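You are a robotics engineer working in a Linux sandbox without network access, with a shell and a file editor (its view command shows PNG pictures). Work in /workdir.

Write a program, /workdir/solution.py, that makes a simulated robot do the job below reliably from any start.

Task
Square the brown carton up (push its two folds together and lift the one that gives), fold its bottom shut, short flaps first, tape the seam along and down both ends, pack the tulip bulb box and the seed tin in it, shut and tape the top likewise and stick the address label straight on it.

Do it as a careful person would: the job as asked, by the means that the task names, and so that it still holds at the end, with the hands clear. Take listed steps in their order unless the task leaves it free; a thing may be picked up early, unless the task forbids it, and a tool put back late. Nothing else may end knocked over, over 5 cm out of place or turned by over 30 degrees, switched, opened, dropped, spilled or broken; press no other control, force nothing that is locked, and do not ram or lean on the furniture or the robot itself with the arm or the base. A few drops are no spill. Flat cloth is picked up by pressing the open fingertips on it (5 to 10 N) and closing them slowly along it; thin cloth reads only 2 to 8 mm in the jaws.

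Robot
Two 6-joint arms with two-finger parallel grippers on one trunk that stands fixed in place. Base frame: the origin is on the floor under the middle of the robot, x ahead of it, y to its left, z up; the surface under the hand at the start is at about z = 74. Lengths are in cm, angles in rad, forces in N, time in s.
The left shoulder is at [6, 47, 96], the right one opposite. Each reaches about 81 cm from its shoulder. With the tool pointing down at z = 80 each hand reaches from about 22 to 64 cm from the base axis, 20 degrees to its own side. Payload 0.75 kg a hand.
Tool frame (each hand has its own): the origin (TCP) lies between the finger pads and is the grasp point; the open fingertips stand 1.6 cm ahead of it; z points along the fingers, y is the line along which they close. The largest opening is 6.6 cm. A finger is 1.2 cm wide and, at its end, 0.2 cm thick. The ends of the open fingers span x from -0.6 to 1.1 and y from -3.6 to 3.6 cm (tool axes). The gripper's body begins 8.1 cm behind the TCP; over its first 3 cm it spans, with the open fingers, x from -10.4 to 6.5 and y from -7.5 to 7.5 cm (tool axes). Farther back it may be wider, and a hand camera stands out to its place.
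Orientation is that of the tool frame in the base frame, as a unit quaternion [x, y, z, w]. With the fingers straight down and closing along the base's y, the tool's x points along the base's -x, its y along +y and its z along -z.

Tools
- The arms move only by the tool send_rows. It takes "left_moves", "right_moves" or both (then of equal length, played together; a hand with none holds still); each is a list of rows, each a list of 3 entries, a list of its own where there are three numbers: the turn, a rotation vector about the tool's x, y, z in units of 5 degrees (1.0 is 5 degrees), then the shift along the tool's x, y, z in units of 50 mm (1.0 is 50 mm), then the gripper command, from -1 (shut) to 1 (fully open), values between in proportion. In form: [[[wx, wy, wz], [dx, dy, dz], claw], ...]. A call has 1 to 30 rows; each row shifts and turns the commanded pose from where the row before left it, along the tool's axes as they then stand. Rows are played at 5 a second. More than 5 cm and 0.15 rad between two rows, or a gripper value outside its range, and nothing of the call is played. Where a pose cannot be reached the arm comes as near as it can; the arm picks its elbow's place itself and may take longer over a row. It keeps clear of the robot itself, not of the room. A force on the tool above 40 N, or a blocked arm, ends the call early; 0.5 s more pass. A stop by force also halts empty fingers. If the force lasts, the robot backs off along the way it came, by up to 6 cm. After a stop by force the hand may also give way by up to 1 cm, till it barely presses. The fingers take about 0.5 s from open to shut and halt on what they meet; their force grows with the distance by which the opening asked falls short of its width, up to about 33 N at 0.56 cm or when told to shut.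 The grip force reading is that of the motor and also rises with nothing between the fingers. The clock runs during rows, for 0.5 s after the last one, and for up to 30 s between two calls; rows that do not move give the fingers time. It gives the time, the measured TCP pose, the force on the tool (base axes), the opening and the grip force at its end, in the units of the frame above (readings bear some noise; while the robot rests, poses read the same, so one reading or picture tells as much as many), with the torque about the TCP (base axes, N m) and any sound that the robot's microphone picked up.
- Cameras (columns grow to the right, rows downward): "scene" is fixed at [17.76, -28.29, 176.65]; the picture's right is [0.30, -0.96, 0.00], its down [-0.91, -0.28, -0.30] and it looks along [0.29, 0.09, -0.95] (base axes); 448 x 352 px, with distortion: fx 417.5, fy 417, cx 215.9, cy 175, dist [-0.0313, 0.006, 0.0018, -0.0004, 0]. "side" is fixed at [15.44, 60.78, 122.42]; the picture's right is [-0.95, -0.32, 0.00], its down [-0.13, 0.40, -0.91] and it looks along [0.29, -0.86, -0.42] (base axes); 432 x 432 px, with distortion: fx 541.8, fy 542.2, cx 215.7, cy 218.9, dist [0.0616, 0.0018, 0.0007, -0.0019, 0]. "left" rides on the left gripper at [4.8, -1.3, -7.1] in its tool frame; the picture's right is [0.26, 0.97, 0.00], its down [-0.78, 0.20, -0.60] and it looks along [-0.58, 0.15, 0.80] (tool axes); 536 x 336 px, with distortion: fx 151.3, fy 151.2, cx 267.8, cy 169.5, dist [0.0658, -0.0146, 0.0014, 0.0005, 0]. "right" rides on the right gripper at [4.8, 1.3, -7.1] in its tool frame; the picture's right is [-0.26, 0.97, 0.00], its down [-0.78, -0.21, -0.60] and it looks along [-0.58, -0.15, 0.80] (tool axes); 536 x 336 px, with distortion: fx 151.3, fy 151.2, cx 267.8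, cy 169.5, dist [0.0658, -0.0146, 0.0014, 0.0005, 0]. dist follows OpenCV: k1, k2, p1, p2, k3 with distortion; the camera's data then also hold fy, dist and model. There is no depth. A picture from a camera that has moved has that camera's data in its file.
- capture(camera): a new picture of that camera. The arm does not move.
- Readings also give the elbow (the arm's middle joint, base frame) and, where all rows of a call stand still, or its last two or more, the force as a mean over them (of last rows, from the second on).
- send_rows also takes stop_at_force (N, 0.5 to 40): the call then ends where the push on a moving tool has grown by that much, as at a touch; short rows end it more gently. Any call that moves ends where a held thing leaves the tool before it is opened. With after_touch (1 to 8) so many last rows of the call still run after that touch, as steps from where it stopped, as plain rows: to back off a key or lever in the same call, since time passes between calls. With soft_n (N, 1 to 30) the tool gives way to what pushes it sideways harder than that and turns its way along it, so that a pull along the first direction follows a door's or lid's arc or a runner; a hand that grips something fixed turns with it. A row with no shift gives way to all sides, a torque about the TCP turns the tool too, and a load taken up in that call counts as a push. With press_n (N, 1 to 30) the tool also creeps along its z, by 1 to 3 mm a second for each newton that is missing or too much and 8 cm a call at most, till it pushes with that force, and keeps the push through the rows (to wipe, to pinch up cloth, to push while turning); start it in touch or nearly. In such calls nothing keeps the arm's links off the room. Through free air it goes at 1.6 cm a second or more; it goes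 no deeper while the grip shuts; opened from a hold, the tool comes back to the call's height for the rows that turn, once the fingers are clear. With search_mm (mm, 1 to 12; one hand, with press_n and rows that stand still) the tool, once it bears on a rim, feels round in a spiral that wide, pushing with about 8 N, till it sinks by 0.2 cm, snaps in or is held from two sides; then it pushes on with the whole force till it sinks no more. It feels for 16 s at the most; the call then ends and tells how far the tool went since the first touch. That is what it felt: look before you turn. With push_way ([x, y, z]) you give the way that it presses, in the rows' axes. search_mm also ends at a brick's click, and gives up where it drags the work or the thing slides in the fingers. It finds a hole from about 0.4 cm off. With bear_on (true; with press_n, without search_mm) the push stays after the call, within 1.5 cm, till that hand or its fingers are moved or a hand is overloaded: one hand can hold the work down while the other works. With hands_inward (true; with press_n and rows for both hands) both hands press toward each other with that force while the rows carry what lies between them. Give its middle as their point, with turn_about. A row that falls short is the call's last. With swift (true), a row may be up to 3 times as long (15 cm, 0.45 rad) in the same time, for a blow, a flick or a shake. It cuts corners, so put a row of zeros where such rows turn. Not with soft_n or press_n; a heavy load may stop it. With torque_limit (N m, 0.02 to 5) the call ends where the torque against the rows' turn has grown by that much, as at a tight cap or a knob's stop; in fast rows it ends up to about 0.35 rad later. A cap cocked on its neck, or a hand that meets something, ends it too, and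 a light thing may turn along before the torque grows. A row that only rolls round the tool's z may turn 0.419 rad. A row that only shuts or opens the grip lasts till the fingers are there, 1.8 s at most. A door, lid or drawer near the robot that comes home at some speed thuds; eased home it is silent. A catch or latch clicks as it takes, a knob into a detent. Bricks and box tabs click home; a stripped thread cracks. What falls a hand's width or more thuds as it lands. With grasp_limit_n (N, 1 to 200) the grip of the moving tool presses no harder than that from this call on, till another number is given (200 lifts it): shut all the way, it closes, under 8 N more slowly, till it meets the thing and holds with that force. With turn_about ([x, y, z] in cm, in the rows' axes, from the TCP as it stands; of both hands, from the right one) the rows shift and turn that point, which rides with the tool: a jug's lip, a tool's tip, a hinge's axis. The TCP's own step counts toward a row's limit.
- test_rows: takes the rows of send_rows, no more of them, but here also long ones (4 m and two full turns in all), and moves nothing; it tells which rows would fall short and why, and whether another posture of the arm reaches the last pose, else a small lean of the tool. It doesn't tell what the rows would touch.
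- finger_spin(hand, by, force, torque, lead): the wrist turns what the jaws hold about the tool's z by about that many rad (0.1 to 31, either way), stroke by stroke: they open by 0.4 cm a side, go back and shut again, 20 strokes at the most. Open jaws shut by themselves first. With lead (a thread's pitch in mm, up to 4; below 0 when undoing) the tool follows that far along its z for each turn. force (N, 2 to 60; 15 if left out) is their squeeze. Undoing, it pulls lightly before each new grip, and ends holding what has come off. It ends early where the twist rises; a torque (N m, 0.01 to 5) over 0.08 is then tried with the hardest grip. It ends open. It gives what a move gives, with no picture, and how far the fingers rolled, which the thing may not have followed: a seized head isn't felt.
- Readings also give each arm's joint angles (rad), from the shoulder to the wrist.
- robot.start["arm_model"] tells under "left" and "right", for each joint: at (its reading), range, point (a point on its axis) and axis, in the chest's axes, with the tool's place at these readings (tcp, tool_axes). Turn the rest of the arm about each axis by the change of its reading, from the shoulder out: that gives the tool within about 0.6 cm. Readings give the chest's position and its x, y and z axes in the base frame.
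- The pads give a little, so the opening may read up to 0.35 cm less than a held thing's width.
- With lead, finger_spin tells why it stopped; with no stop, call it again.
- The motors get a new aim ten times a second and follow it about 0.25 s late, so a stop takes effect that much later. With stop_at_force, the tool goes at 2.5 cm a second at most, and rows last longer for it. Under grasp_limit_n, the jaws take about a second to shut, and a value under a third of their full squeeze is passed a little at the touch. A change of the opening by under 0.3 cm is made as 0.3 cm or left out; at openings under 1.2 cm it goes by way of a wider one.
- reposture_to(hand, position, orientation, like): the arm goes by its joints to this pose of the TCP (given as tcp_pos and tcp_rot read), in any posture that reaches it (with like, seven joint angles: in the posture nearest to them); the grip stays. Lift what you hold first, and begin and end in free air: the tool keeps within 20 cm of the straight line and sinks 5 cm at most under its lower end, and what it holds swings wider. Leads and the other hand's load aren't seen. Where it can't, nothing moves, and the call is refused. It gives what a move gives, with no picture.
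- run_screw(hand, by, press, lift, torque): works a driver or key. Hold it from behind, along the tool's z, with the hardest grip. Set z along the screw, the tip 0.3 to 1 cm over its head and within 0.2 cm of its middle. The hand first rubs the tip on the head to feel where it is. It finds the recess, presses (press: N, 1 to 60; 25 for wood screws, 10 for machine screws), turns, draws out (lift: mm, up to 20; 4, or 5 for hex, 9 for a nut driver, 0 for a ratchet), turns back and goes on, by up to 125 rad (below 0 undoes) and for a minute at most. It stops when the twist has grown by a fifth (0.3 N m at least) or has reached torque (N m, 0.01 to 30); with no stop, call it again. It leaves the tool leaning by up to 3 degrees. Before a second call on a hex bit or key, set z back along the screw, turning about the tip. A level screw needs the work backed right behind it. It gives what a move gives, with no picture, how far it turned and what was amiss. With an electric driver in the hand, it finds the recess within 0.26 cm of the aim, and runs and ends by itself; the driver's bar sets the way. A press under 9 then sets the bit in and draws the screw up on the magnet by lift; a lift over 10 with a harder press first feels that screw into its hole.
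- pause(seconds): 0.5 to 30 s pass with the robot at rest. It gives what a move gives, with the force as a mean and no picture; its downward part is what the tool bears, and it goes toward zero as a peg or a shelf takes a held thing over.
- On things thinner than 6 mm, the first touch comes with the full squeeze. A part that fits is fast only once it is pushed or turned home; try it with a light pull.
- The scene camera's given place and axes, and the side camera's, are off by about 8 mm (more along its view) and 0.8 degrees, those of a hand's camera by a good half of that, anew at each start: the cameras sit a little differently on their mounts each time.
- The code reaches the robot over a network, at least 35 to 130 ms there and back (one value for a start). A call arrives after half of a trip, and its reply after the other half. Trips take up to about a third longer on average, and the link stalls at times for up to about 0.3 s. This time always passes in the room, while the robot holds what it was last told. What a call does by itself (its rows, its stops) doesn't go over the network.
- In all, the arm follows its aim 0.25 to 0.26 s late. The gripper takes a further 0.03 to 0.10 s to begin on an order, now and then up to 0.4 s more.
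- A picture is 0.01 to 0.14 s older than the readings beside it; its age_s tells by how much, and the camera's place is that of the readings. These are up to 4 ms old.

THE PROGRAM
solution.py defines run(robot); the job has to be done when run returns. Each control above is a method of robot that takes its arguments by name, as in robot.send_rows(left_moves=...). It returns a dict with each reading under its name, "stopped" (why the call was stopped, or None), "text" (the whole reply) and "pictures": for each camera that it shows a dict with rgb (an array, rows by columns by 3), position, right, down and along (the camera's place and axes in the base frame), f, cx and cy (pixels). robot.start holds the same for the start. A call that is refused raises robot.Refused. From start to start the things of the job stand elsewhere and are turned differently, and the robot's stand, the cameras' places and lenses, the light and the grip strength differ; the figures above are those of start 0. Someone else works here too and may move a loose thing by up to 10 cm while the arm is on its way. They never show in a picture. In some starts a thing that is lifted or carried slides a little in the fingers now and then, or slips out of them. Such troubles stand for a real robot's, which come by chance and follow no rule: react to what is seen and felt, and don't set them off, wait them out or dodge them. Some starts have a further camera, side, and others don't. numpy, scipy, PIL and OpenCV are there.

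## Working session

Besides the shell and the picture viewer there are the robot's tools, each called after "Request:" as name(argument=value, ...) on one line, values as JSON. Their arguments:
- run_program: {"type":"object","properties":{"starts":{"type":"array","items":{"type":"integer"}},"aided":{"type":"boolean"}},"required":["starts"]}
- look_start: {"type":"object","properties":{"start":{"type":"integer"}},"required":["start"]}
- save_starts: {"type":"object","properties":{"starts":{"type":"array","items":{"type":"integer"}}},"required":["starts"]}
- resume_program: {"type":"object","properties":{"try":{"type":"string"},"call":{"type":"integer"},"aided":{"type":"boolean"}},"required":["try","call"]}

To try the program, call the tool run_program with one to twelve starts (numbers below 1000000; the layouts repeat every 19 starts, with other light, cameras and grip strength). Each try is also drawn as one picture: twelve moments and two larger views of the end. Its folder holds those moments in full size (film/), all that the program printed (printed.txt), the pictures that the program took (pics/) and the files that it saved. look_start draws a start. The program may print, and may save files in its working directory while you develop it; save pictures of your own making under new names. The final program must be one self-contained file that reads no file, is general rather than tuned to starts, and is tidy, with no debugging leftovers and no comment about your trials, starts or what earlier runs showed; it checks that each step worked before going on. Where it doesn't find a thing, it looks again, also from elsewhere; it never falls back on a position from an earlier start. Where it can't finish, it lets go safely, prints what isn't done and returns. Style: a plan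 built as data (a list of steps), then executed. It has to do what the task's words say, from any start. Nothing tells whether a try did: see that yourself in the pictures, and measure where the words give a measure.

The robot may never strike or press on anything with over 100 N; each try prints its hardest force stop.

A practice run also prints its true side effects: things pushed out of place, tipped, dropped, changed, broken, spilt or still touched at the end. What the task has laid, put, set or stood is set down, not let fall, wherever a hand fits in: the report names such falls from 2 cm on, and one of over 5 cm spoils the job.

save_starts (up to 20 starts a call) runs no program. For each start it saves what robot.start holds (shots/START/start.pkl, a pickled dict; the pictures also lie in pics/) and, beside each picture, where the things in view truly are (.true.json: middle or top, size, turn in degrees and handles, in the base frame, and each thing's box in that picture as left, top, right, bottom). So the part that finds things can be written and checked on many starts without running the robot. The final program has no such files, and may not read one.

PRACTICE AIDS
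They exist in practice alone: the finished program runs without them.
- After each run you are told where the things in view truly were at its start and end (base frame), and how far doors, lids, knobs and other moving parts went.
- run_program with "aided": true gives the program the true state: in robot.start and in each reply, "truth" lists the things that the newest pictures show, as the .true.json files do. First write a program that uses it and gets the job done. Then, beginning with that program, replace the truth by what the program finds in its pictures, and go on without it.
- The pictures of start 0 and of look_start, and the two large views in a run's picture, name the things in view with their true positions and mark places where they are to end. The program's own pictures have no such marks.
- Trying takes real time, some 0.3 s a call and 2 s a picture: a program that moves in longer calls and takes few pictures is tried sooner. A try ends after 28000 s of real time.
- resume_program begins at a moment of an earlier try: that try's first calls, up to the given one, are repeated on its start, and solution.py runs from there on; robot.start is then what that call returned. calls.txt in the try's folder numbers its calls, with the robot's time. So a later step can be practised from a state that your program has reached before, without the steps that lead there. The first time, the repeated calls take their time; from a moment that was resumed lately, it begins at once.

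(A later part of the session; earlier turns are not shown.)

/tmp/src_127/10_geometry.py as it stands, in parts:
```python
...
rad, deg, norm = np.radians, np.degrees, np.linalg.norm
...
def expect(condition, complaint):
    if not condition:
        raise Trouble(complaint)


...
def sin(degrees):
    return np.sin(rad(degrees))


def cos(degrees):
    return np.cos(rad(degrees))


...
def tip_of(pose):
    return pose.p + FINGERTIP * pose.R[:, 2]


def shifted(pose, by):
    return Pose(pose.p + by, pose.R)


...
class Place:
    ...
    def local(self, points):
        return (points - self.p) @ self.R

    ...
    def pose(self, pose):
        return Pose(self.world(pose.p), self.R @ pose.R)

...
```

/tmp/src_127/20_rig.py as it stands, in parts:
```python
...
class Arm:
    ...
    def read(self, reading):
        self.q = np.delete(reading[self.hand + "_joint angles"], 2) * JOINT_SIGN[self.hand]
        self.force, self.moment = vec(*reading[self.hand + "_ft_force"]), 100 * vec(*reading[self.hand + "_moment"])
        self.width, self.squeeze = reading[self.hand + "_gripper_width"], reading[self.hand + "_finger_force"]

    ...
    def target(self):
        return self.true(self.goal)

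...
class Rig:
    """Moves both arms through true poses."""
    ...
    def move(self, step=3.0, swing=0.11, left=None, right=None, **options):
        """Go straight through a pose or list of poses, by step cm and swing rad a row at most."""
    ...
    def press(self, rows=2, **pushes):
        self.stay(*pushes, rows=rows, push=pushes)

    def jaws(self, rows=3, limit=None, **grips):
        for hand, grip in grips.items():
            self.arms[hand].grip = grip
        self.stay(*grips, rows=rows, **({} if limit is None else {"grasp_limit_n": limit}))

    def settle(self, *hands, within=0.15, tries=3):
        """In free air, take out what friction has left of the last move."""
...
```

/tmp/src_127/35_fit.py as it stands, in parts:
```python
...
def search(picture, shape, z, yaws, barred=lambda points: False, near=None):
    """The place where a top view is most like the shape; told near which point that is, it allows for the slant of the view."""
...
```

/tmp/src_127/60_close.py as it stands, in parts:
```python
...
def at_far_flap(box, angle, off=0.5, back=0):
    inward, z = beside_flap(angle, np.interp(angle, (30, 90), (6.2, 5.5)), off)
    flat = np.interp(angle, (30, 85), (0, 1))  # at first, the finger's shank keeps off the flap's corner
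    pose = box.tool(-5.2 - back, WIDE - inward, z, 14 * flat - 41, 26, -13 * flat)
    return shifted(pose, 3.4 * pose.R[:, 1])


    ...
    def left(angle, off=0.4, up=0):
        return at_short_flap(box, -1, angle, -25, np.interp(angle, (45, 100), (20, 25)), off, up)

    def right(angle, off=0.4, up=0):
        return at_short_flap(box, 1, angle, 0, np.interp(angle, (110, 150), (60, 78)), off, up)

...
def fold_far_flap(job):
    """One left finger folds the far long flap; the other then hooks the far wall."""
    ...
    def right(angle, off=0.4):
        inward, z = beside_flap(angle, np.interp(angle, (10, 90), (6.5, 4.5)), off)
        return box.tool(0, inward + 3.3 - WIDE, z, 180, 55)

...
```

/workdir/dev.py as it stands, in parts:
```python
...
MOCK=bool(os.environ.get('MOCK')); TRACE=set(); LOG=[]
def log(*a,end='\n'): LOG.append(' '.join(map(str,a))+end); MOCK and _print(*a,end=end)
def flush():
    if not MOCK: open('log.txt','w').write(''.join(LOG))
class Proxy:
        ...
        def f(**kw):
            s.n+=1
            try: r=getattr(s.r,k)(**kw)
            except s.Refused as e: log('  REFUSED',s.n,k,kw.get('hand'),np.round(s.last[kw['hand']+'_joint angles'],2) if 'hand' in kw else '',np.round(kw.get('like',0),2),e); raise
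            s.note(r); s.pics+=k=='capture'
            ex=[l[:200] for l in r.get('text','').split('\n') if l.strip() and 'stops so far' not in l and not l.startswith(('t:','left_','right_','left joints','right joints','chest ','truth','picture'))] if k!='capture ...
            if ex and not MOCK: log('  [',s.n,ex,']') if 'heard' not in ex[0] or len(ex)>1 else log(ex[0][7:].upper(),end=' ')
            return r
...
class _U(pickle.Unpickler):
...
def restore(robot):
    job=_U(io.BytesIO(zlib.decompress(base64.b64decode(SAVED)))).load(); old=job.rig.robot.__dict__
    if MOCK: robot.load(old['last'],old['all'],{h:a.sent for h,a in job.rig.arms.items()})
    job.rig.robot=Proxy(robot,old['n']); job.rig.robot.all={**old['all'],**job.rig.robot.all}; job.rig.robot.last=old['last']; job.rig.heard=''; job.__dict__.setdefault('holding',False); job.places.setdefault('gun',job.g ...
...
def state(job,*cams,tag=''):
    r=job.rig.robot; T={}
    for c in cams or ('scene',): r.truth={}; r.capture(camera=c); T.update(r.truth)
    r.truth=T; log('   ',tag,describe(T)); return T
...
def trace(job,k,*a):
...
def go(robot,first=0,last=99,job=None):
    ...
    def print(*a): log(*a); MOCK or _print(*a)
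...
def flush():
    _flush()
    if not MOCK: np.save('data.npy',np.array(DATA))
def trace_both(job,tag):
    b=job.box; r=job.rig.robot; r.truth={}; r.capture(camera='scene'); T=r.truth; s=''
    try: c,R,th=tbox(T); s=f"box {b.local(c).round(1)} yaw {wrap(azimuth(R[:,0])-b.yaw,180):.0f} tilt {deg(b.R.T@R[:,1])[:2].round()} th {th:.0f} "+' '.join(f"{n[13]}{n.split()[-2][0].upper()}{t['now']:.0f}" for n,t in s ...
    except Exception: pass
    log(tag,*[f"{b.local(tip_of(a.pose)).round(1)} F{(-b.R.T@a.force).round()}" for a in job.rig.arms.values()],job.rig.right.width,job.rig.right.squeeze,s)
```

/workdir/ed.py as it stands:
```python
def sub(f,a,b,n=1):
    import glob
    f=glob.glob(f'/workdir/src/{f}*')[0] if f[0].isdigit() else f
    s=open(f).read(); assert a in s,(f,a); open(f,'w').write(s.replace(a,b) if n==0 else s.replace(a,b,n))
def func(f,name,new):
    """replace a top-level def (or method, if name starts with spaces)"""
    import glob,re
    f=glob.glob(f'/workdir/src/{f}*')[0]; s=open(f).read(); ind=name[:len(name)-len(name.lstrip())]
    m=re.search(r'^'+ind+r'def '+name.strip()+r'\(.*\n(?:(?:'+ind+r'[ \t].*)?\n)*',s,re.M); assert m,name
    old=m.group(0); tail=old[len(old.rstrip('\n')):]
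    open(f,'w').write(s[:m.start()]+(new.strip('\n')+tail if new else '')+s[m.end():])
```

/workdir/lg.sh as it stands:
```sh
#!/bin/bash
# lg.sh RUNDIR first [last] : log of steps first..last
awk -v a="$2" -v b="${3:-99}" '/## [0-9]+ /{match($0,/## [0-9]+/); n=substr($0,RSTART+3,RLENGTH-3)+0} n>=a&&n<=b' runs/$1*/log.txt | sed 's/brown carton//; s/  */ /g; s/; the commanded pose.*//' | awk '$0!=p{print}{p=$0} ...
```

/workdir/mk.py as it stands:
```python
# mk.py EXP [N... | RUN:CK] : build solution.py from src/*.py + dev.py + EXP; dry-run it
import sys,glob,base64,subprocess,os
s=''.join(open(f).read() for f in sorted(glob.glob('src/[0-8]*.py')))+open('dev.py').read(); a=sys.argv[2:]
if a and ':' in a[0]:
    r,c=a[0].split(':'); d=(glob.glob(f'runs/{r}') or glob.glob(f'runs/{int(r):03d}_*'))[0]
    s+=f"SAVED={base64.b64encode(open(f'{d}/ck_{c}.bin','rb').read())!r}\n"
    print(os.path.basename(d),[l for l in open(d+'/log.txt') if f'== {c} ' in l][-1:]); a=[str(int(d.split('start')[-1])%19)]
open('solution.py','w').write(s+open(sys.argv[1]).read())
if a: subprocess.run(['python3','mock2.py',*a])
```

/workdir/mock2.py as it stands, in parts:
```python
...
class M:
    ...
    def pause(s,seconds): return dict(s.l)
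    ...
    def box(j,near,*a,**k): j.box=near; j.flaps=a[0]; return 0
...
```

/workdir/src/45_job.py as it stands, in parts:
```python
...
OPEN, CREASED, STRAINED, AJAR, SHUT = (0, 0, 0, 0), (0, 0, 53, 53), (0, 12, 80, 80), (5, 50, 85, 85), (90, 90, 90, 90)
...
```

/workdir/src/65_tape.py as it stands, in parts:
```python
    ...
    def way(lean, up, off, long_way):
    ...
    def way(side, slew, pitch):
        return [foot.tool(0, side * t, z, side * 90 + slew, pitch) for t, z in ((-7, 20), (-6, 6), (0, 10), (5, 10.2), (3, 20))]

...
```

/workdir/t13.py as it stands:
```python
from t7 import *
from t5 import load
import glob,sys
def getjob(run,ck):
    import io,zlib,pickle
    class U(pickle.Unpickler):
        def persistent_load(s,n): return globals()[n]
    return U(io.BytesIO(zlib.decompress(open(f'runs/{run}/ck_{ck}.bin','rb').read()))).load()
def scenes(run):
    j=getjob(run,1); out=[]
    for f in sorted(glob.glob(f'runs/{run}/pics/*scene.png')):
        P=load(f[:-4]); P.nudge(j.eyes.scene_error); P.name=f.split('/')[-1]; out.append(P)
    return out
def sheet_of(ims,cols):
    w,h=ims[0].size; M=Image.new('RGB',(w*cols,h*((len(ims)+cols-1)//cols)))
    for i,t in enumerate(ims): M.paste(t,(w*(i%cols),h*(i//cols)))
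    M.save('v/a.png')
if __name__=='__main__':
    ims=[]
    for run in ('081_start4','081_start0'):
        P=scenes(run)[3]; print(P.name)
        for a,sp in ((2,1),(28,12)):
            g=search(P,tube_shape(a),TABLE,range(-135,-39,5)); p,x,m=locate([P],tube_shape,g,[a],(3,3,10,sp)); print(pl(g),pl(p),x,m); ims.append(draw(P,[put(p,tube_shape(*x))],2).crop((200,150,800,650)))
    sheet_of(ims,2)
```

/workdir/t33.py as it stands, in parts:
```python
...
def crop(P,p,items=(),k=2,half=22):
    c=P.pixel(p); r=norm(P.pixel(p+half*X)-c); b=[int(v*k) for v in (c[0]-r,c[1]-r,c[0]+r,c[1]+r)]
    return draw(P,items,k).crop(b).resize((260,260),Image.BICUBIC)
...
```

```bash
cd /workdir && grep "^== " runs/128_start145/log.txt | tr '\n' ';'; W=170 ./lg.sh 128_start145 8 9; sed -n 228,280p runs/127_start145/calls.txt | cut -c1-100 | tr '\n' ';' | sed 's/ s send_rows//g'
```

```text
== 1 call 56 t 85;== 2 call 57 t 85;== 3 call 77 t 134;== 4 call 96 t 159;== 5 call 111 t 186;== 6 call 146 t 245;== 7 call 186 t 315;== 8 call 210 t 360;== 9 call 226 t 384;== 10 call 259 t 443;== 11 call 291 t 484;== 12 call 300 t 503;== 13 call 340 t 570;== 14 call 476 t 855;## 8 fold the bottom's short flaps
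 see standing carton (37.9,-11.1,-63) [ 2.1 -3.9 4.6 -3.2 4. 0. 0. ] m=0.91 #210 | wall [-0.5 -8.4 -5.2] 0.9
 l tip [35. -5.4 95.9] err [0.14 0.07 0.06] [ 0.2 -0.5 -0.1] F [-5. 9. 1.] w 6.6
 r tip [ 40.8 -16.8 95.9] err [ 0.78 -0.84 -0.11] [-0.1 -0.3 -0.6] F [ 3. -4. 2.] w 6.58
 leftB=44 leftW=88 rightB=39 c=[ 37.2 -12. 86.6] yaw=-62 ez=0.00 a=[ 0. 0. -1.]
 l tip [35.2 -5.7 91.4] err [ 0.16 -0.25 0.54] [-0.7 -0.7 -0. ] F [ 2. -4. 5.] w 6.6
 r tip [ 40.7 -16.5 91.4] err [-0.06 0.49 0.21] [0.8 0. 0.6] F [0. 3. 6.] w 6.58
 leftB=90 leftW=88 rightB=94 c=[ 37.1 -12. 86.6] yaw=-62 ez=0.00 a=[ 0. 0. -1.]
 see standing carton (37.8,-11.7,-61) [ 2. -4.1 3.9 53. 53. 0. 0. ] m=0.94 #226 | wall [-0.1 -8.5 -5.2] 0.9
== 9 call 226 t 384
## 9 fold the bottom's far long flap
 see standing carton (37.8,-11.7,-61) [ 2. -4.1 3.9 53. 53. 0. 0. ] m=0.94 #226 | wall [-0.1 -8.5 -5.2] 0.9
 az -0.3 5.2 5.04 0.03
 l tip [30.5 1.5 93.7] err [ 0.03 0.03 -0.08] [ 0.1 -0.2 -0.1] F [ 3. -3. -1.] w 0.0
 r tip [ 34.3 -13.6 90. ] err [-0.08 0.09 -0.28] [ 0.5 0.2 -0.1] F [2. 2. 4.] w 4.84
 leftB=95 leftW=88 rightB=92 c=[ 37. -12.5 86.6] yaw=-61 ez=0.00 a=[ 0. 0. -1.]
 l tip [40.4 -5.6 91.6] err [-0.02 0.08 0.18] [-0.5 1.5 0.6] F [ 0. 0. 11.] w 6.6
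 r tip [ 38.2 -20.6 104. ] err [0.01 0.13 0.18] [ 0.6 -0.1 -0.6] F [ 0. 1. -3.] w 1.66
 backB=90 leftB=90 leftW=88 rightB=90 c=[ 36.9 -12.6 86.6] yaw=-61 ez=0.00 a=[ 0. 0. -1.]
== 10 call 259 t 443
228 389.6;229 390.6;230 390.7 s capture;231 393.0;232 396.8;233 397.6;234 399.0;235 400.0;236 401.1;237 407.5;238 408.3;239 414.9;240 416.8;241 417.9;242 418.9;243 420.3;244 421.5;245 422.5;246 423.5;247 424.3;248 425.1;249 426.4;250 427.7;251 429.1;252 430.1;253 431.1;254 432.5;255 433.5;256 434.6;257 435.4;258 436.8;259 441.6;260 442.6;261 443.6;262 444.6;263 445.5;264 447.0;265 448.5;266 450.1;267 451.5;268 453.1;269 454.3;270 456.1;271 457.3;272 458.9;273 461.0;274 462.6;275 463.8;276 470.2;277 471.2;278 471.3 s capture;279 472.7;280 476.5;
```

```bash
cd /workdir && cat > e2.py <<'E'
TRACE={'box'}
_lagmove=Rig.move
def _mv(s,*a,**k):
    _lagmove(s,*a,**k)
    if FIRST==9 and JOB.flaps==STRAINED and k.get('step')==0.7: trace_both(JOB,'  far'); log('   lag',(JOB.box.R.T@(s.left.pose.p-s.left.target.p)).round(2))
Rig.move=_mv
def run(robot):
    job=restore(robot); job.rig.moves+=5
    go(robot,9,10,job)
E
python3 mk.py e2.py 128_start145:9 2>&1 | tail -5
```

```text
12 calls 27 rows 228 1s {'9.fold_far_flap r room5': 0.01}
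128_start145 ['== 9 call 226 t 384\n']
```

Request:
resume_program(try="127_start145", call=230, aided=true)

```text
start 145: the program ran to its end; ended at 451 s after 40 calls; force stops 0; side effects: order carton back bottom is still touched; picture: runs/130_start145/film.png
truly, at the start (base frame, cm): tulip bulb box middle [26.7, 6.6, 77.5], turned -68.0 degrees; brown carton inside top [41.6, -5.1, 81.8], turned -100.0 degrees; seed tin middle [24.9, 21.4, 77.7], turned -17.0 degrees; address label middle [45.7, 14.2, 81.5], turned -67.0 degrees; label feeder middle [48.0, 15.3, 77.7], turned -67.0 degrees; brown carton back bottom flap middle [34.6, -19.2, 75.1], turned to 0.0 degrees (shut 90.0, open 0.0); brown carton front bottom flap middle [37.2, -4.4, 74.2], turned to 0.0 degrees (shut 90.0, open 0.0); brown carton left bottom flap middle [38.1, -1.5, 74.8], turned to 0.0 degrees (shut 90.0, open 0.0); brown carton right bottom flap middle [34.5, -22.2, 74.4], turned to -0.0 degrees (shut 90.0, open 0.0); brown carton back wall middle [43.4, -20.7, 75.1], turned to 178.0 degrees (shut 90.0, open 0.0); brown carton left wall middle [46.5, -2.9, 74.8], turned to 2.0 degrees (shut 90.0, open 0.0); brown carton right wall middle [42.9, -23.7, 74.4], turned to 2.0 degrees (shut 90.0, open 0.0); brown carton back top flap middle [52.1, -22.2, 75.1], turned to 0.0 degrees (shut 90.0, open 0.0); brown carton front top flap middle [54.7, -7.4, 74.2], turned to 0.0 degrees (shut 90.0, open 0.0); brown carton left top flap middle [54.8, -4.4, 74.8], turned to 0.0 degrees (shut 90.0, open 0.0); brown carton right top flap middle [51.3, -25.1, 74.4], turned to -0.0 degrees (shut 90.0, open 0.0)
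truly, at the end (base frame, cm): brown carton middle [30.2, -16.1, 86.6], turned -61.0 degrees; tulip bulb box middle [39.2, 29.2, 77.5], turned -9.0 degrees; brown carton inside top [36.8, -12.3, 91.1], turned -61.0 degrees; seed tin middle [24.4, 27.7, 77.7], turned -18.0 degrees; address label middle [45.7, 14.2, 81.5], turned -67.0 degrees; brown carton back bottom flap middle [40.4, -10.8, 91.7], turned to 90.3 degrees (shut 90.0, open 0.0); brown carton left bottom flap middle [33.5, -6.6, 91.3], turned to 90.0 degrees (shut 90.0, open 0.0); brown carton back wall middle [43.8, -8.9, 86.6], turned to 91.8 degrees (shut 90.0, open 0.0); brown carton left wall middle [31.7, -3.2, 86.6], turned to 88.2 degrees (shut 90.0, open 0.0); brown carton front bottom flap middle [30.1, -16.1, 95.5], turned to -0.5 degrees (shut 90.0, open 0.0); brown carton right bottom flap middle [40.4, -18.4, 91.3], turned to 90.0 degrees (shut 90.0, open 0.0); brown carton back top flap middle [43.8, -8.9, 77.8], turned to 0.2 degrees (shut 90.0, open 0.0); brown carton left top flap middle [31.7, -3.2, 78.2], turned to 0.0 degrees (shut 90.0, open 0.0); brown carton right wall middle [42.2, -21.8, 86.6], turned to 88.2 degrees (shut 90.0, open 0.0); brown carton front top flap middle [30.2, -16.0, 77.8], turned to 1.1 degrees (shut 90.0, open 0.0); brown carton right top flap middle [42.2, -21.8, 78.2], turned to -0.0 degrees (shut 90.0, open 0.0)
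truly, parts that move: brown carton back bottom flap turns from 90 (shut) to 0 (open) degrees: 0 at the start, -11.1 to 90.5 on the way, 90.3 at the end; brown carton front bottom flap turns from 90 (shut) to 0 (open) degrees: 0 at the start, -0.5 to 0 on the way, -0.5 at the end; brown carton left bottom flap turns from 90 (shut) to 0 (open) degrees: 0 at the start, 0 to 96.5 on the way, 90 at the end; brown carton right bottom flap turns from 90 (shut) to 0 (open) degrees: -0 at the start, -0 to 132.4 on the way, 90 at the end; brown carton back wall turns from 90 (shut) to 0 (open) degrees: 178 at the start, 45 to 178 on the way, 91.8 at the end; brown carton left wall turns from 90 (shut) to 0 (open) degrees: 2 at the start, 2 to 135 on the way, 88.2 at the end; brown carton right wall turns from 90 (shut) to 0 (open) degrees: 2 at the start, 2 to 135 on the way, 88.2 at the end; brown carton back top flap turns from 90 (shut) to 0 (open) degrees: 0 at the start, -0.2 to 0.9 on the way, 0.2 at the end
```

```bash
cd /workdir && W=200 ./lg.sh 130_start145 9 9; sed -n 231,272p runs/130_start145/calls.txt | cut -c1-100 | tr '\n' ';' | sed 's/ s send_rows//g'; cat t33.py; ls runs/127_start145/pics | tail -8
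```

```text
## 9 fold the bottom's far long flap
 see standing carton (37.9,-11.6,-62) [ 2.1 -4.9 4.1 53. 53. 0. 0. ] m=0.93 #227 | wall [-0.1 -8.6 -5.2] 0.4
 az -0.3 5.2 4.81 -0.09
 l tip [30.8 1.7 93.7] err [ 0.07 -0.13 0.44] [-0.2 0. 0.3] F [ 2. -4. -3.] w 0.0
 r tip [ 34.5 -13.4 89.6] err [-0.07 -0.08 -0.35] [-0.2 0.1 0.2] F [1. 2. 4.] w 4.45
 leftB=95 leftW=88 rightB=92 c=[ 37.1 -12.5 86.6] yaw=-61 ez=0.00 a=[ 0. 0. -1.]
 far [-2.9 7.9 5.3] F[ -7. -10. -0.] [-0. -4.1 -2.7] F[ 0. 4. -1.] 4.47 0.0 box [ 0.4 -1.3 -5.2] yaw 1 tilt [0. 0.] th 88 bB14 lB96 rB94
 lag [ 0.1 -0.7 -0.71]
 far [-3.2 6.8 4.6] F[-5. -8. -6.] [-0. -4.1 -2.7] F[-0. 5. -2.] 4.47 0.0 box [ 0.4 -1.3 -5.2] yaw 1 tilt [0. 0.] th 88 bB31 lB96 rB94
 lag [0.02 0.3 0.16]
 far [-3.7 5.7 1.8] F[-5. -4. -6.] [-0. -4.1 -2.7] F[-0. 3. -2.] 4.47 0.0 box [ 0.4 -1.3 -5.2] yaw 1 tilt [0. 0.] th 88 bB69 lB96 rB94
 lag [-0.05 0.24 -0.13]
 far [-4.1 5.5 0.1] F[-1. -1. -8.] [ 0. -4.1 -2.7] F[ 0. -3. -1.] 4.47 0.1 box [ 0.4 -1.3 -5.2] yaw 1 tilt [0. 0.] th 88 bB90 lB96 rB94
 lag [-0.08 0.17 0.29]
 l tip [40.7 -5.5 91.6] err [0.13 0.2 0.24] [-0.1 1.7 1.2] F [ 2. -0. 9.] w 6.6
 r tip [ 38.3 -20.4 103.6] err [-0.06 0.11 0.06] [ 0.1 -0.2 0.1] F [ 1. 0. -4.] w 1.64
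 backB=90 leftB=90 leftW=88 rightB=90 c=[ 37. -12.5 86.6] yaw=-61 ez=0.00 a=[ 0. 0. -1.]
== 10 call 266 t 451
231 390.8 s capture;232 393.0;233 396.7;234 397.5;235 398.7;236 399.7;237 406.1;238 407.1;239 413.7;240 415.5;241 416.5;242 417.9;243 419.1;244 420.1;245 421.4;246 422.8;247 423.6;248 424.9;249 425.9;250 426.7;251 427.5;252 428.9;253 429.9;254 430.7;255 432.2;256 432.3 s capture;257 437.1;258 437.9;259 439.3;260 439.4 s capture;261 440.9;262 440.9 s capture;263 442.7;264 442.8 s capture;265 444.2;266 444.2 s capture;267 445.3;268 447.5;269 450.9;270 451.0 s capture;from t13 import *
import re
def pics(run):
    caps=[int(l.split()[0]) for l in open(f'runs/{run}/calls.txt') if 'capture' in l]
    fs=[f for f in sorted(glob.glob(f'runs/{run}/pics/*.png'),key=lambda f:int(f.split('/')[-1].split('_')[0])) if '/000_' not in f]
    return list(zip(caps,fs))
def call_of(run,step): return int(re.search(rf'== {step} call (\d+)',open(f'runs/{run}/log.txt').read()).group(1))
_E={}
def scene_at(run,n):
    """first scene picture at or after call n"""
    if run not in _E: _E[run]=getjob(run,1).eyes.scene_error
    f=[f for c,f in pics(run) if c>=n and 'scene' in f][0]; P=load(f[:-4]); P.nudge(_E[run]); P.covered=False; return P
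def crop(P,p,items=(),k=2,half=22):
    c=P.pixel(p); r=norm(P.pixel(p+half*X)-c); b=[int(v*k) for v in (c[0]-r,c[1]-r,c[0]+r,c[1]+r)]
    return draw(P,items,k).crop(b).resize((260,260),Image.BICUBIC)
if __name__=='__main__':
  ims=[]
  for st in (15,16,17):
    for run in ('105_start41','105_start44','105_start46','105_start20'):
        j=getjob(run,st); P=scene_at(run,call_of(run,st))
        ims.append(crop(P,j.box.p,half=17))
        g=j.box.world(cuboid(np.arange(-LONG,LONG,0.5),np.arange(-WIDE,WIDE,0.5),-3))[None]
        print(run,st,[(s,float((P.sample(P.shades[s],g)>0).sum()/4)) for s in ('metal','pale')])
  sheet_of(ims,4)
261_scene.json
261_scene.png
312_scene.json
312_scene.png
354_scene.json
354_scene.png
392_scene.json
392_scene.png
```

```bash
cd /workdir && cat > e2.py <<'E'
TRACE={'box'}
def run(robot):
    job=restore(robot); globals()['FIRST']=9
    if MOCK: return
    r=job.rig.robot.pause(seconds=0.5)
    for a in job.rig.arms.values(): a.read(r)
    trace_both(job,'now'); state(job,'right','left'); flush()
E
python3 mk.py e2.py 128_start145:9 2>&1 | tail -1
```

```text
128_start145 ['== 9 call 226 t 384\n']
```

Request:
resume_program(try="127_start145", call=271, aided=true)

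```text
start 145: the program ran to its end; ended at 459 s after 4 calls; force stops 0; side effects: order carton left bottom is still touched; order carton right bottom is still touched; picture: runs/131_start145/film.png
truly, at the start (base frame, cm): tulip bulb box middle [26.7, 6.6, 77.5], turned -68.0 degrees; brown carton inside top [41.6, -5.1, 81.8], turned -100.0 degrees; seed tin middle [24.9, 21.4, 77.7], turned -17.0 degrees; address label middle [45.7, 14.2, 81.5], turned -67.0 degrees; label feeder middle [48.0, 15.3, 77.7], turned -67.0 degrees; brown carton back bottom flap middle [34.6, -19.2, 75.1], turned to 0.0 degrees (shut 90.0, open 0.0); brown carton front bottom flap middle [37.2, -4.4, 74.2], turned to 0.0 degrees (shut 90.0, open 0.0); brown carton left bottom flap middle [38.1, -1.5, 74.8], turned to 0.0 degrees (shut 90.0, open 0.0); brown carton right bottom flap middle [34.5, -22.2, 74.4], turned to -0.0 degrees (shut 90.0, open 0.0); brown carton back wall middle [43.4, -20.7, 75.1], turned to 178.0 degrees (shut 90.0, open 0.0); brown carton left wall middle [46.5, -2.9, 74.8], turned to 2.0 degrees (shut 90.0, open 0.0); brown carton right wall middle [42.9, -23.7, 74.4], turned to 2.0 degrees (shut 90.0, open 0.0); brown carton back top flap middle [52.1, -22.2, 75.1], turned to 0.0 degrees (shut 90.0, open 0.0); brown carton front top flap middle [54.7, -7.4, 74.2], turned to 0.0 degrees (shut 90.0, open 0.0); brown carton left top flap middle [54.8, -4.4, 74.8], turned to 0.0 degrees (shut 90.0, open 0.0); brown carton right top flap middle [51.3, -25.1, 74.4], turned to -0.0 degrees (shut 90.0, open 0.0)
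truly, at the end (base frame, cm): brown carton middle [30.6, -16.4, 86.7], turned -60.0 degrees; tulip bulb box middle [39.2, 29.2, 77.5], turned -9.0 degrees; brown carton inside top [37.2, -12.6, 91.1], turned -60.0 degrees; seed tin middle [24.4, 27.7, 77.7], turned -18.0 degrees; address label middle [45.7, 14.2, 81.5], turned -67.0 degrees; brown carton front bottom flap middle [30.6, -16.5, 95.6], turned to -0.5 degrees (shut 90.0, open 0.0); brown carton left bottom flap middle [33.8, -6.8, 90.8], turned to 98.0 degrees (shut 90.0, open 0.0); brown carton right bottom flap middle [40.9, -18.6, 91.1], turned to 93.0 degrees (shut 90.0, open 0.0); brown carton back bottom flap middle [42.1, -10.2, 94.8], turned to 37.0 degrees (shut 90.0, open 0.0); brown carton left wall middle [32.0, -3.5, 86.7], turned to 88.3 degrees (shut 90.0, open 0.0); brown carton back wall middle [44.1, -9.0, 86.7], turned to 91.6 degrees (shut 90.0, open 0.0); brown carton right wall middle [42.7, -22.0, 86.6], turned to 88.4 degrees (shut 90.0, open 0.0); brown carton front top flap middle [30.6, -16.4, 77.8], turned to -0.3 degrees (shut 90.0, open 0.0); brown carton left top flap middle [31.9, -3.5, 78.2], turned to 0.0 degrees (shut 90.0, open 0.0); brown carton right top flap middle [42.7, -21.9, 78.2], turned to -0.0 degrees (shut 90.0, open 0.0); brown carton back top flap middle [44.0, -9.0, 77.8], turned to 0.4 degrees (shut 90.0, open 0.0)
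truly, parts that move: brown carton back bottom flap turns from 90 (shut) to 0 (open) degrees: 0 at the start, -0.2 to 71.2 on the way, 37 at the end; brown carton front bottom flap turns from 90 (shut) to 0 (open) degrees: 0 at the start, -0.5 to 0 on the way, -0.5 at the end; brown carton left bottom flap turns from 90 (shut) to 0 (open) degrees: 0 at the start, 0 to 98.2 on the way, 98 at the end; brown carton right bottom flap turns from 90 (shut) to 0 (open) degrees: -0 at the start, -0 to 130.7 on the way, 93 at the end; brown carton back wall turns from 90 (shut) to 0 (open) degrees: 178 at the start, 91.6 to 178 on the way, 91.6 at the end; brown carton left wall turns from 90 (shut) to 0 (open) degrees: 2 at the start, 2 to 88.3 on the way, 88.3 at the end; brown carton right wall turns from 90 (shut) to 0 (open) degrees: 2 at the start, 2 to 88.4 on the way, 88.4 at the end; brown carton back top flap turns from 90 (shut) to 0 (open) degrees: 0 at the start, -0.1 to 2.1 on the way, 0.4 at the end
```

```bash
cd /workdir && cat runs/131_start145/log.txt | cut -c1-250; ls runs/131_start145/pics | tail -7; python3 - <<'E'
import glob
from PIL import Image
fs=sorted(glob.glob('runs/131_start145/pics/*.png'),key=lambda f:int(f.split('/')[-1].split('_')[0]))[-3:]
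ims=[Image.open(f) for f in fs]
W=Image.new('RGB',(1072,336+352)); 
W.paste(ims[1],(0,0)); W.paste(ims[2],(536,0)); W.paste(ims[0],(0,336)); W.save('v/a.png')
E
```

```text
now [-8.4  7.8 10. ] F[-5. -1.  2.] [ 0.4 -4.3 -2.5] F[-0.  1. -1.] 4.65 0.0 box [ 0.7 -0.9 -5.1] yaw 1 tilt [0. 0.] th 88 bB37 lB98 rB93
     backB=37 leftB=98 leftW=88 rightB=93 c=[ 37.4 -12.7  86.7] yaw=-60 ez=0.00 a=[ 0.  0. -1.]
315_scene.json
315_scene.png
316_right.json
316_right.png
317_left.json
317_left.png
```

View /workdir/v/a.png

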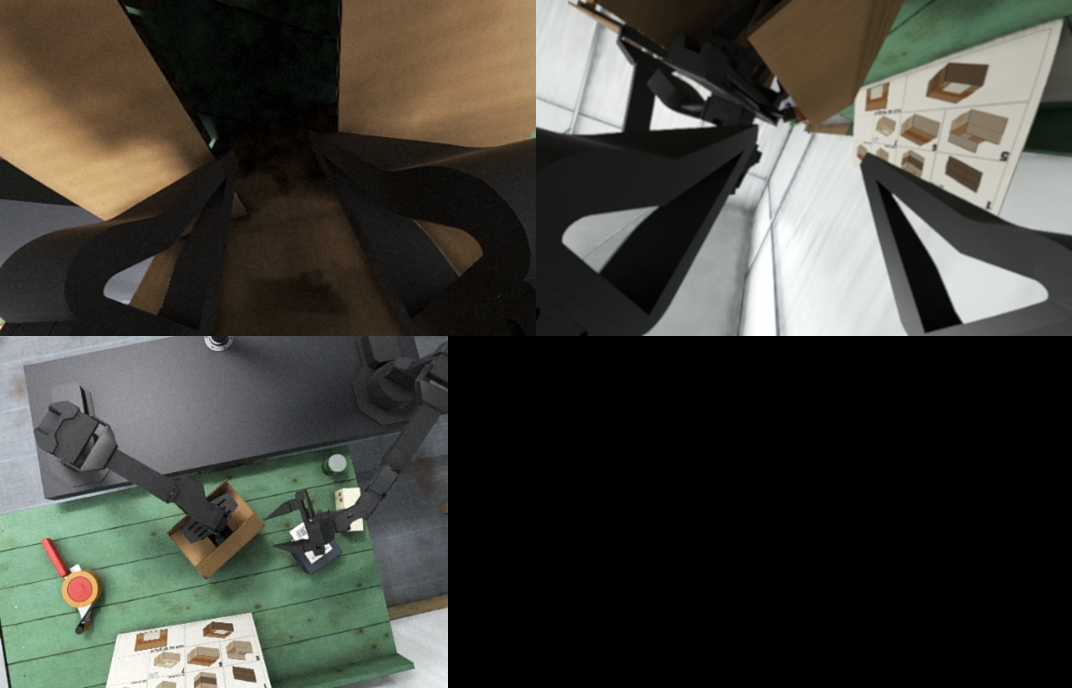

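Request:
resume_program(try="127_start145", call=268, aided=true)

```text
start 145: the program ran to its end; ended at 455 s after 4 calls; force stops 0; side effects: order carton back bottom is still touched; order carton left bottom is still touched; order carton right bottom is still touched; picture: runs/132_start145/film.png
truly, at the start (base frame, cm): tulip bulb box middle [26.7, 6.6, 77.5], turned -68.0 degrees; brown carton inside top [41.6, -5.1, 81.8], turned -100.0 degrees; seed tin middle [24.9, 21.4, 77.7], turned -17.0 degrees; address label middle [45.7, 14.2, 81.5], turned -67.0 degrees; label feeder middle [48.0, 15.3, 77.7], turned -67.0 degrees; brown carton back bottom flap middle [34.6, -19.2, 75.1], turned to 0.0 degrees (shut 90.0, open 0.0); brown carton front bottom flap middle [37.2, -4.4, 74.2], turned to 0.0 degrees (shut 90.0, open 0.0); brown carton left bottom flap middle [38.1, -1.5, 74.8], turned to 0.0 degrees (shut 90.0, open 0.0); brown carton right bottom flap middle [34.5, -22.2, 74.4], turned to -0.0 degrees (shut 90.0, open 0.0); brown carton back wall middle [43.4, -20.7, 75.1], turned to 178.0 degrees (shut 90.0, open 0.0); brown carton left wall middle [46.5, -2.9, 74.8], turned to 2.0 degrees (shut 90.0, open 0.0); brown carton right wall middle [42.9, -23.7, 74.4], turned to 2.0 degrees (shut 90.0, open 0.0); brown carton back top flap middle [52.1, -22.2, 75.1], turned to 0.0 degrees (shut 90.0, open 0.0); brown carton front top flap middle [54.7, -7.4, 74.2], turned to 0.0 degrees (shut 90.0, open 0.0); brown carton left top flap middle [54.8, -4.4, 74.8], turned to 0.0 degrees (shut 90.0, open 0.0); brown carton right top flap middle [51.3, -25.1, 74.4], turned to -0.0 degrees (shut 90.0, open 0.0)
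truly, at the end (base frame, cm): brown carton middle [30.6, -16.3, 86.6], turned -60.0 degrees; tulip bulb box middle [39.2, 29.2, 77.5], turned -9.0 degrees; brown carton inside top [37.2, -12.5, 91.1], turned -60.0 degrees; seed tin middle [24.4, 27.7, 77.7], turned -18.0 degrees; address label middle [45.7, 14.2, 81.5], turned -67.0 degrees; brown carton front bottom flap middle [30.5, -16.3, 95.5], turned to -0.5 degrees (shut 90.0, open 0.0); brown carton left bottom flap middle [33.8, -6.7, 90.8], turned to 97.2 degrees (shut 90.0, open 0.0); brown carton back bottom flap middle [41.0, -10.8, 92.9], turned to 71.6 degrees (shut 90.0, open 0.0); brown carton right bottom flap middle [40.9, -18.6, 91.1], turned to 92.7 degrees (shut 90.0, open 0.0); brown carton back wall middle [44.1, -9.0, 86.6], turned to 91.8 degrees (shut 90.0, open 0.0); brown carton left wall middle [32.1, -3.4, 86.6], turned to 88.2 degrees (shut 90.0, open 0.0); brown carton right wall middle [42.7, -21.9, 86.6], turned to 88.2 degrees (shut 90.0, open 0.0); brown carton front top flap middle [30.6, -16.3, 77.8], turned to -0.2 degrees (shut 90.0, open 0.0); brown carton back top flap middle [44.1, -9.0, 77.8], turned to 0.2 degrees (shut 90.0, open 0.0); brown carton left top flap middle [32.1, -3.4, 78.2], turned to 0.0 degrees (shut 90.0, open 0.0); brown carton right top flap middle [42.6, -21.9, 78.2], turned to -0.0 degrees (shut 90.0, open 0.0)
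truly, parts that move: brown carton back bottom flap turns from 90 (shut) to 0 (open) degrees: 0 at the start, -0.2 to 71.6 on the way, 71.6 at the end; brown carton front bottom flap turns from 90 (shut) to 0 (open) degrees: 0 at the start, -0.5 to 0 on the way, -0.5 at the end; brown carton left bottom flap turns from 90 (shut) to 0 (open) degrees: 0 at the start, 0 to 98.2 on the way, 97.2 at the end; brown carton right bottom flap turns from 90 (shut) to 0 (open) degrees: -0 at the start, -0 to 130.7 on the way, 92.7 at the end; brown carton back wall turns from 90 (shut) to 0 (open) degrees: 178 at the start, 91.8 to 178 on the way, 91.8 at the end; brown carton left wall turns from 90 (shut) to 0 (open) degrees: 2 at the start, 2 to 88.2 on the way, 88.2 at the end; brown carton right wall turns from 90 (shut) to 0 (open) degrees: 2 at the start, 2 to 88.2 on the way, 88.2 at the end; brown carton back top flap turns from 90 (shut) to 0 (open) degrees: 0 at the start, -0.1 to 2.1 on the way, 0.2 at the end
```

```bash
cd /workdir && cat runs/132_start145/log.txt | cut -c1-250; python3 - <<'E'
import glob
from PIL import Image
fs=sorted(glob.glob('runs/132_start145/pics/*.png'),key=lambda f:int(f.split('/')[-1].split('_')[0]))[-3:]
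ims=[Image.open(f) for f in fs]
W=Image.new('RGB',(1072,336+352)); 
W.paste(ims[1],(0,0)); W.paste(ims[2],(536,0)); W.paste(ims[0],(0,336)); 
F=Image.open('runs/132_start145/film.png'); W.paste(F.crop((640,600,1280,1000)).resize((563,352)),(448,336)); W.save('v/a.png')
E
```

```text
now [-4.1  7.5  0.9] F[-4. -4. -7.] [ 0.2 -4.2 -2.5] F[ 1. -0. -1.] 4.63 0.1 box [ 0.7 -0.8 -5.2] yaw 1 tilt [0. 0.] th 88 bB72 lB97 rB93
     backB=72 leftB=97 leftW=88 rightB=93 c=[ 37.4 -12.6  86.6] yaw=-60 ez=0.00 a=[ 0.  0. -1.]
```

View /workdir/v/a.png

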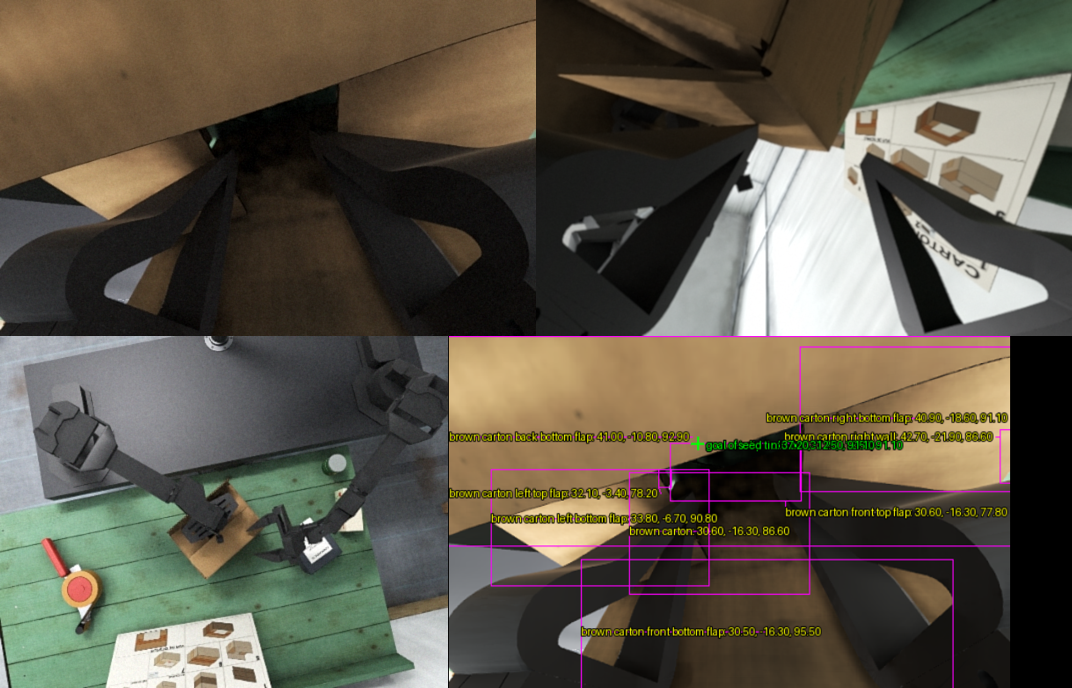

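```bash
cd /workdir && cat > /tmp/p.py <<'E'
from ed import *
func('60','fold_far_flap','''def fold_far_flap(job):
    """One left finger folds the far long flap; the other then hooks the far wall."""
    rig, box = job.rig, job.box

    def lag():
        return box.R.T @ (rig.left.pose.p - rig.left.target.p)

    def stroke():
        """Tell whether the flap went down; it does not where it jams or the finger slides to its crease."""
        rig.move(left=at_far_flap(box, 0, 2))
        rig.settle("left")
        rig.move(left=at_far_flap(box, 0))
        for angle in (20, 45, 70, 90):
            rig.move(left=at_far_flap(box, angle), right=rig.right.target, step=0.7,
                     push={"left": -9 * box.way(0, cos(angle), sin(angle)), "right": box.way(0, 5 * cos(angle), -4)})
            job.trace("az", angle, lag())
            if lag()[1] > 0.9:  # a short flap that stands too high is in the way
                sink = np.clip(box.local(tip_of(rig.right.pose))[2] - max(rig.right.width - 7, -2.7), 0, 0.45)
                rig.move(right=shifted(rig.right.target, -sink * Z), hold=4)
            if norm(lag()) > 2.8 or angle >= 70 and (norm(lag()) > 2 or lag()[2] < -1):
                rig.move(left=rig.left.pose, right=rig.right.target, step=1, push={"left": 0 * Z, "right": -4 * Z})
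                rig.move(left=[shifted(rig.left.target, box.way(-4, 0, 8)), shifted(at_far_flap(box, 0, 2), 4 * Z)], step=1.5)
                return False
        return True

    rig.move(left=[at_far_flap(box, 0, 2.5, back) for back in (12, 3)], grip={"left": 1})
    job.flaps = STRAINED
    expect(stroke() or stroke(), "the far flap did not fold")
    job.flaps = AJAR
    rig.press(left=-13 * Z)
    rig.jaws(rows=2, right=-0.5)
    rig.move(right=[shifted(rig.right.target, box.way(*by)) for by in ((0, 0, 2), (0, -0.5, 5), (8, 0, 14))],
             step=1.5, push={"right": 0 * Z})
''')
E
PYTHONPATH=. python3 /tmp/p.py; cat > t74.py <<'E'
import re,glob,sys,numpy as np
R={9:[],19:[]}
for f in sorted(sum([glob.glob(f'runs/{r}_*/log.txt') for r in sys.argv[1:]],[])):
    L=open(f).read().split('\n'); seen=set()
    for i,l in enumerate(L):
        m=re.search(r'## (\d+) ',l)
        if m and int(m.group(1)) in R and m.group(1) not in seen:
            seen.add(m.group(1)); w=re.search(r'wall \[([^\]]*)\] (\S+)',L[i+1]); e=re.search(r'\) \[([^\]]*)\]',L[i+1])
            if w: R[int(m.group(1))].append((f[5:-8].replace('_start',':'),*map(float,w.group(1).split()[:2]),float(w.group(2)),*map(float,e.group(1).split()[1:3])))
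for k in R:
    print(k,' '.join(f"{r[0]}({r[1]},{abs(r[2])-7.7:.1f}|{r[4]:.0f},{r[5]:.0f})" for r in R[k]))
E
python3 t74.py 122 126 128 129
```

```text
9 122:100(0.1,-0.2|0,-1) 122:103(-0.3,0.0|0,-2) 122:106(-0.4,0.4|0,1) 122:107(-0.0,0.1|0,-2) 122:108(-0.1,-0.1|1,-3) 122:109(-0.3,0.7|1,-1) 122:111(0.2,-0.2|2,-0) 122:112(-0.1,0.2|0,1) 122:113(-0.4,0.4|-0,1) 122:114(-0.1,0.4|0,1) 122:116(-0.1,0.3|-0,0) 122:98(-0.2,0.5|1,-0) 126:101(-0.9,0.5|-1,3) 126:102(-0.6,0.4|-0,-1) 126:104(-0.2,0.3|-0,1) 126:105(-0.2,0.2|0,1) 126:110(-0.5,0.3|-2,2) 126:115(-0.2,0.1|0,1) 126:131(-0.0,0.2|0,1) 126:99(-0.3,-0.3|0,-1) 128:137(-0.3,-0.1|0,0) 128:139(-0.7,0.0|0,-3) 128:140(-0.2,-0.1|2,-1) 128:142(-0.3,0.6|-2,5) 128:143(-0.2,0.3|0,0) 128:145(-0.1,0.8|-4,4) 128:150(0.0,0.3|0,1) 128:164(0.0,0.2|-0,-1) 129:152(-0.0,0.5|0,0) 129:155(-0.3,0.6|0,0) 129:159(-0.3,0.0|0,-2) 129:160(-0.1,0.2|-0,0) 129:162(-0.5,0.7|-3,3) 129:165(-0.2,0.3|-0,2) 129:166(-0.3,1.0|0,2) 129:169(-0.1,0.3|0,1)
19 122:100(0.0,0.0|0,0) 122:103(-0.3,0.0|0,-2) 122:106(-0.4,-0.2|0,0) 122:107(0.5,0.2|0,-2) 122:108(-0.0,0.0|0,-1) 122:109(-0.1,-1.0|0,1) 122:111(-0.1,0.0|0,1) 122:112(0.0,0.0|0,-1) 122:113(-0.2,-0.4|-0,0) 122:114(0.2,-0.2|0,-2) 122:116(-0.3,-0.5|0,-0) 122:98(-0.2,-0.5|0,-1)
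```

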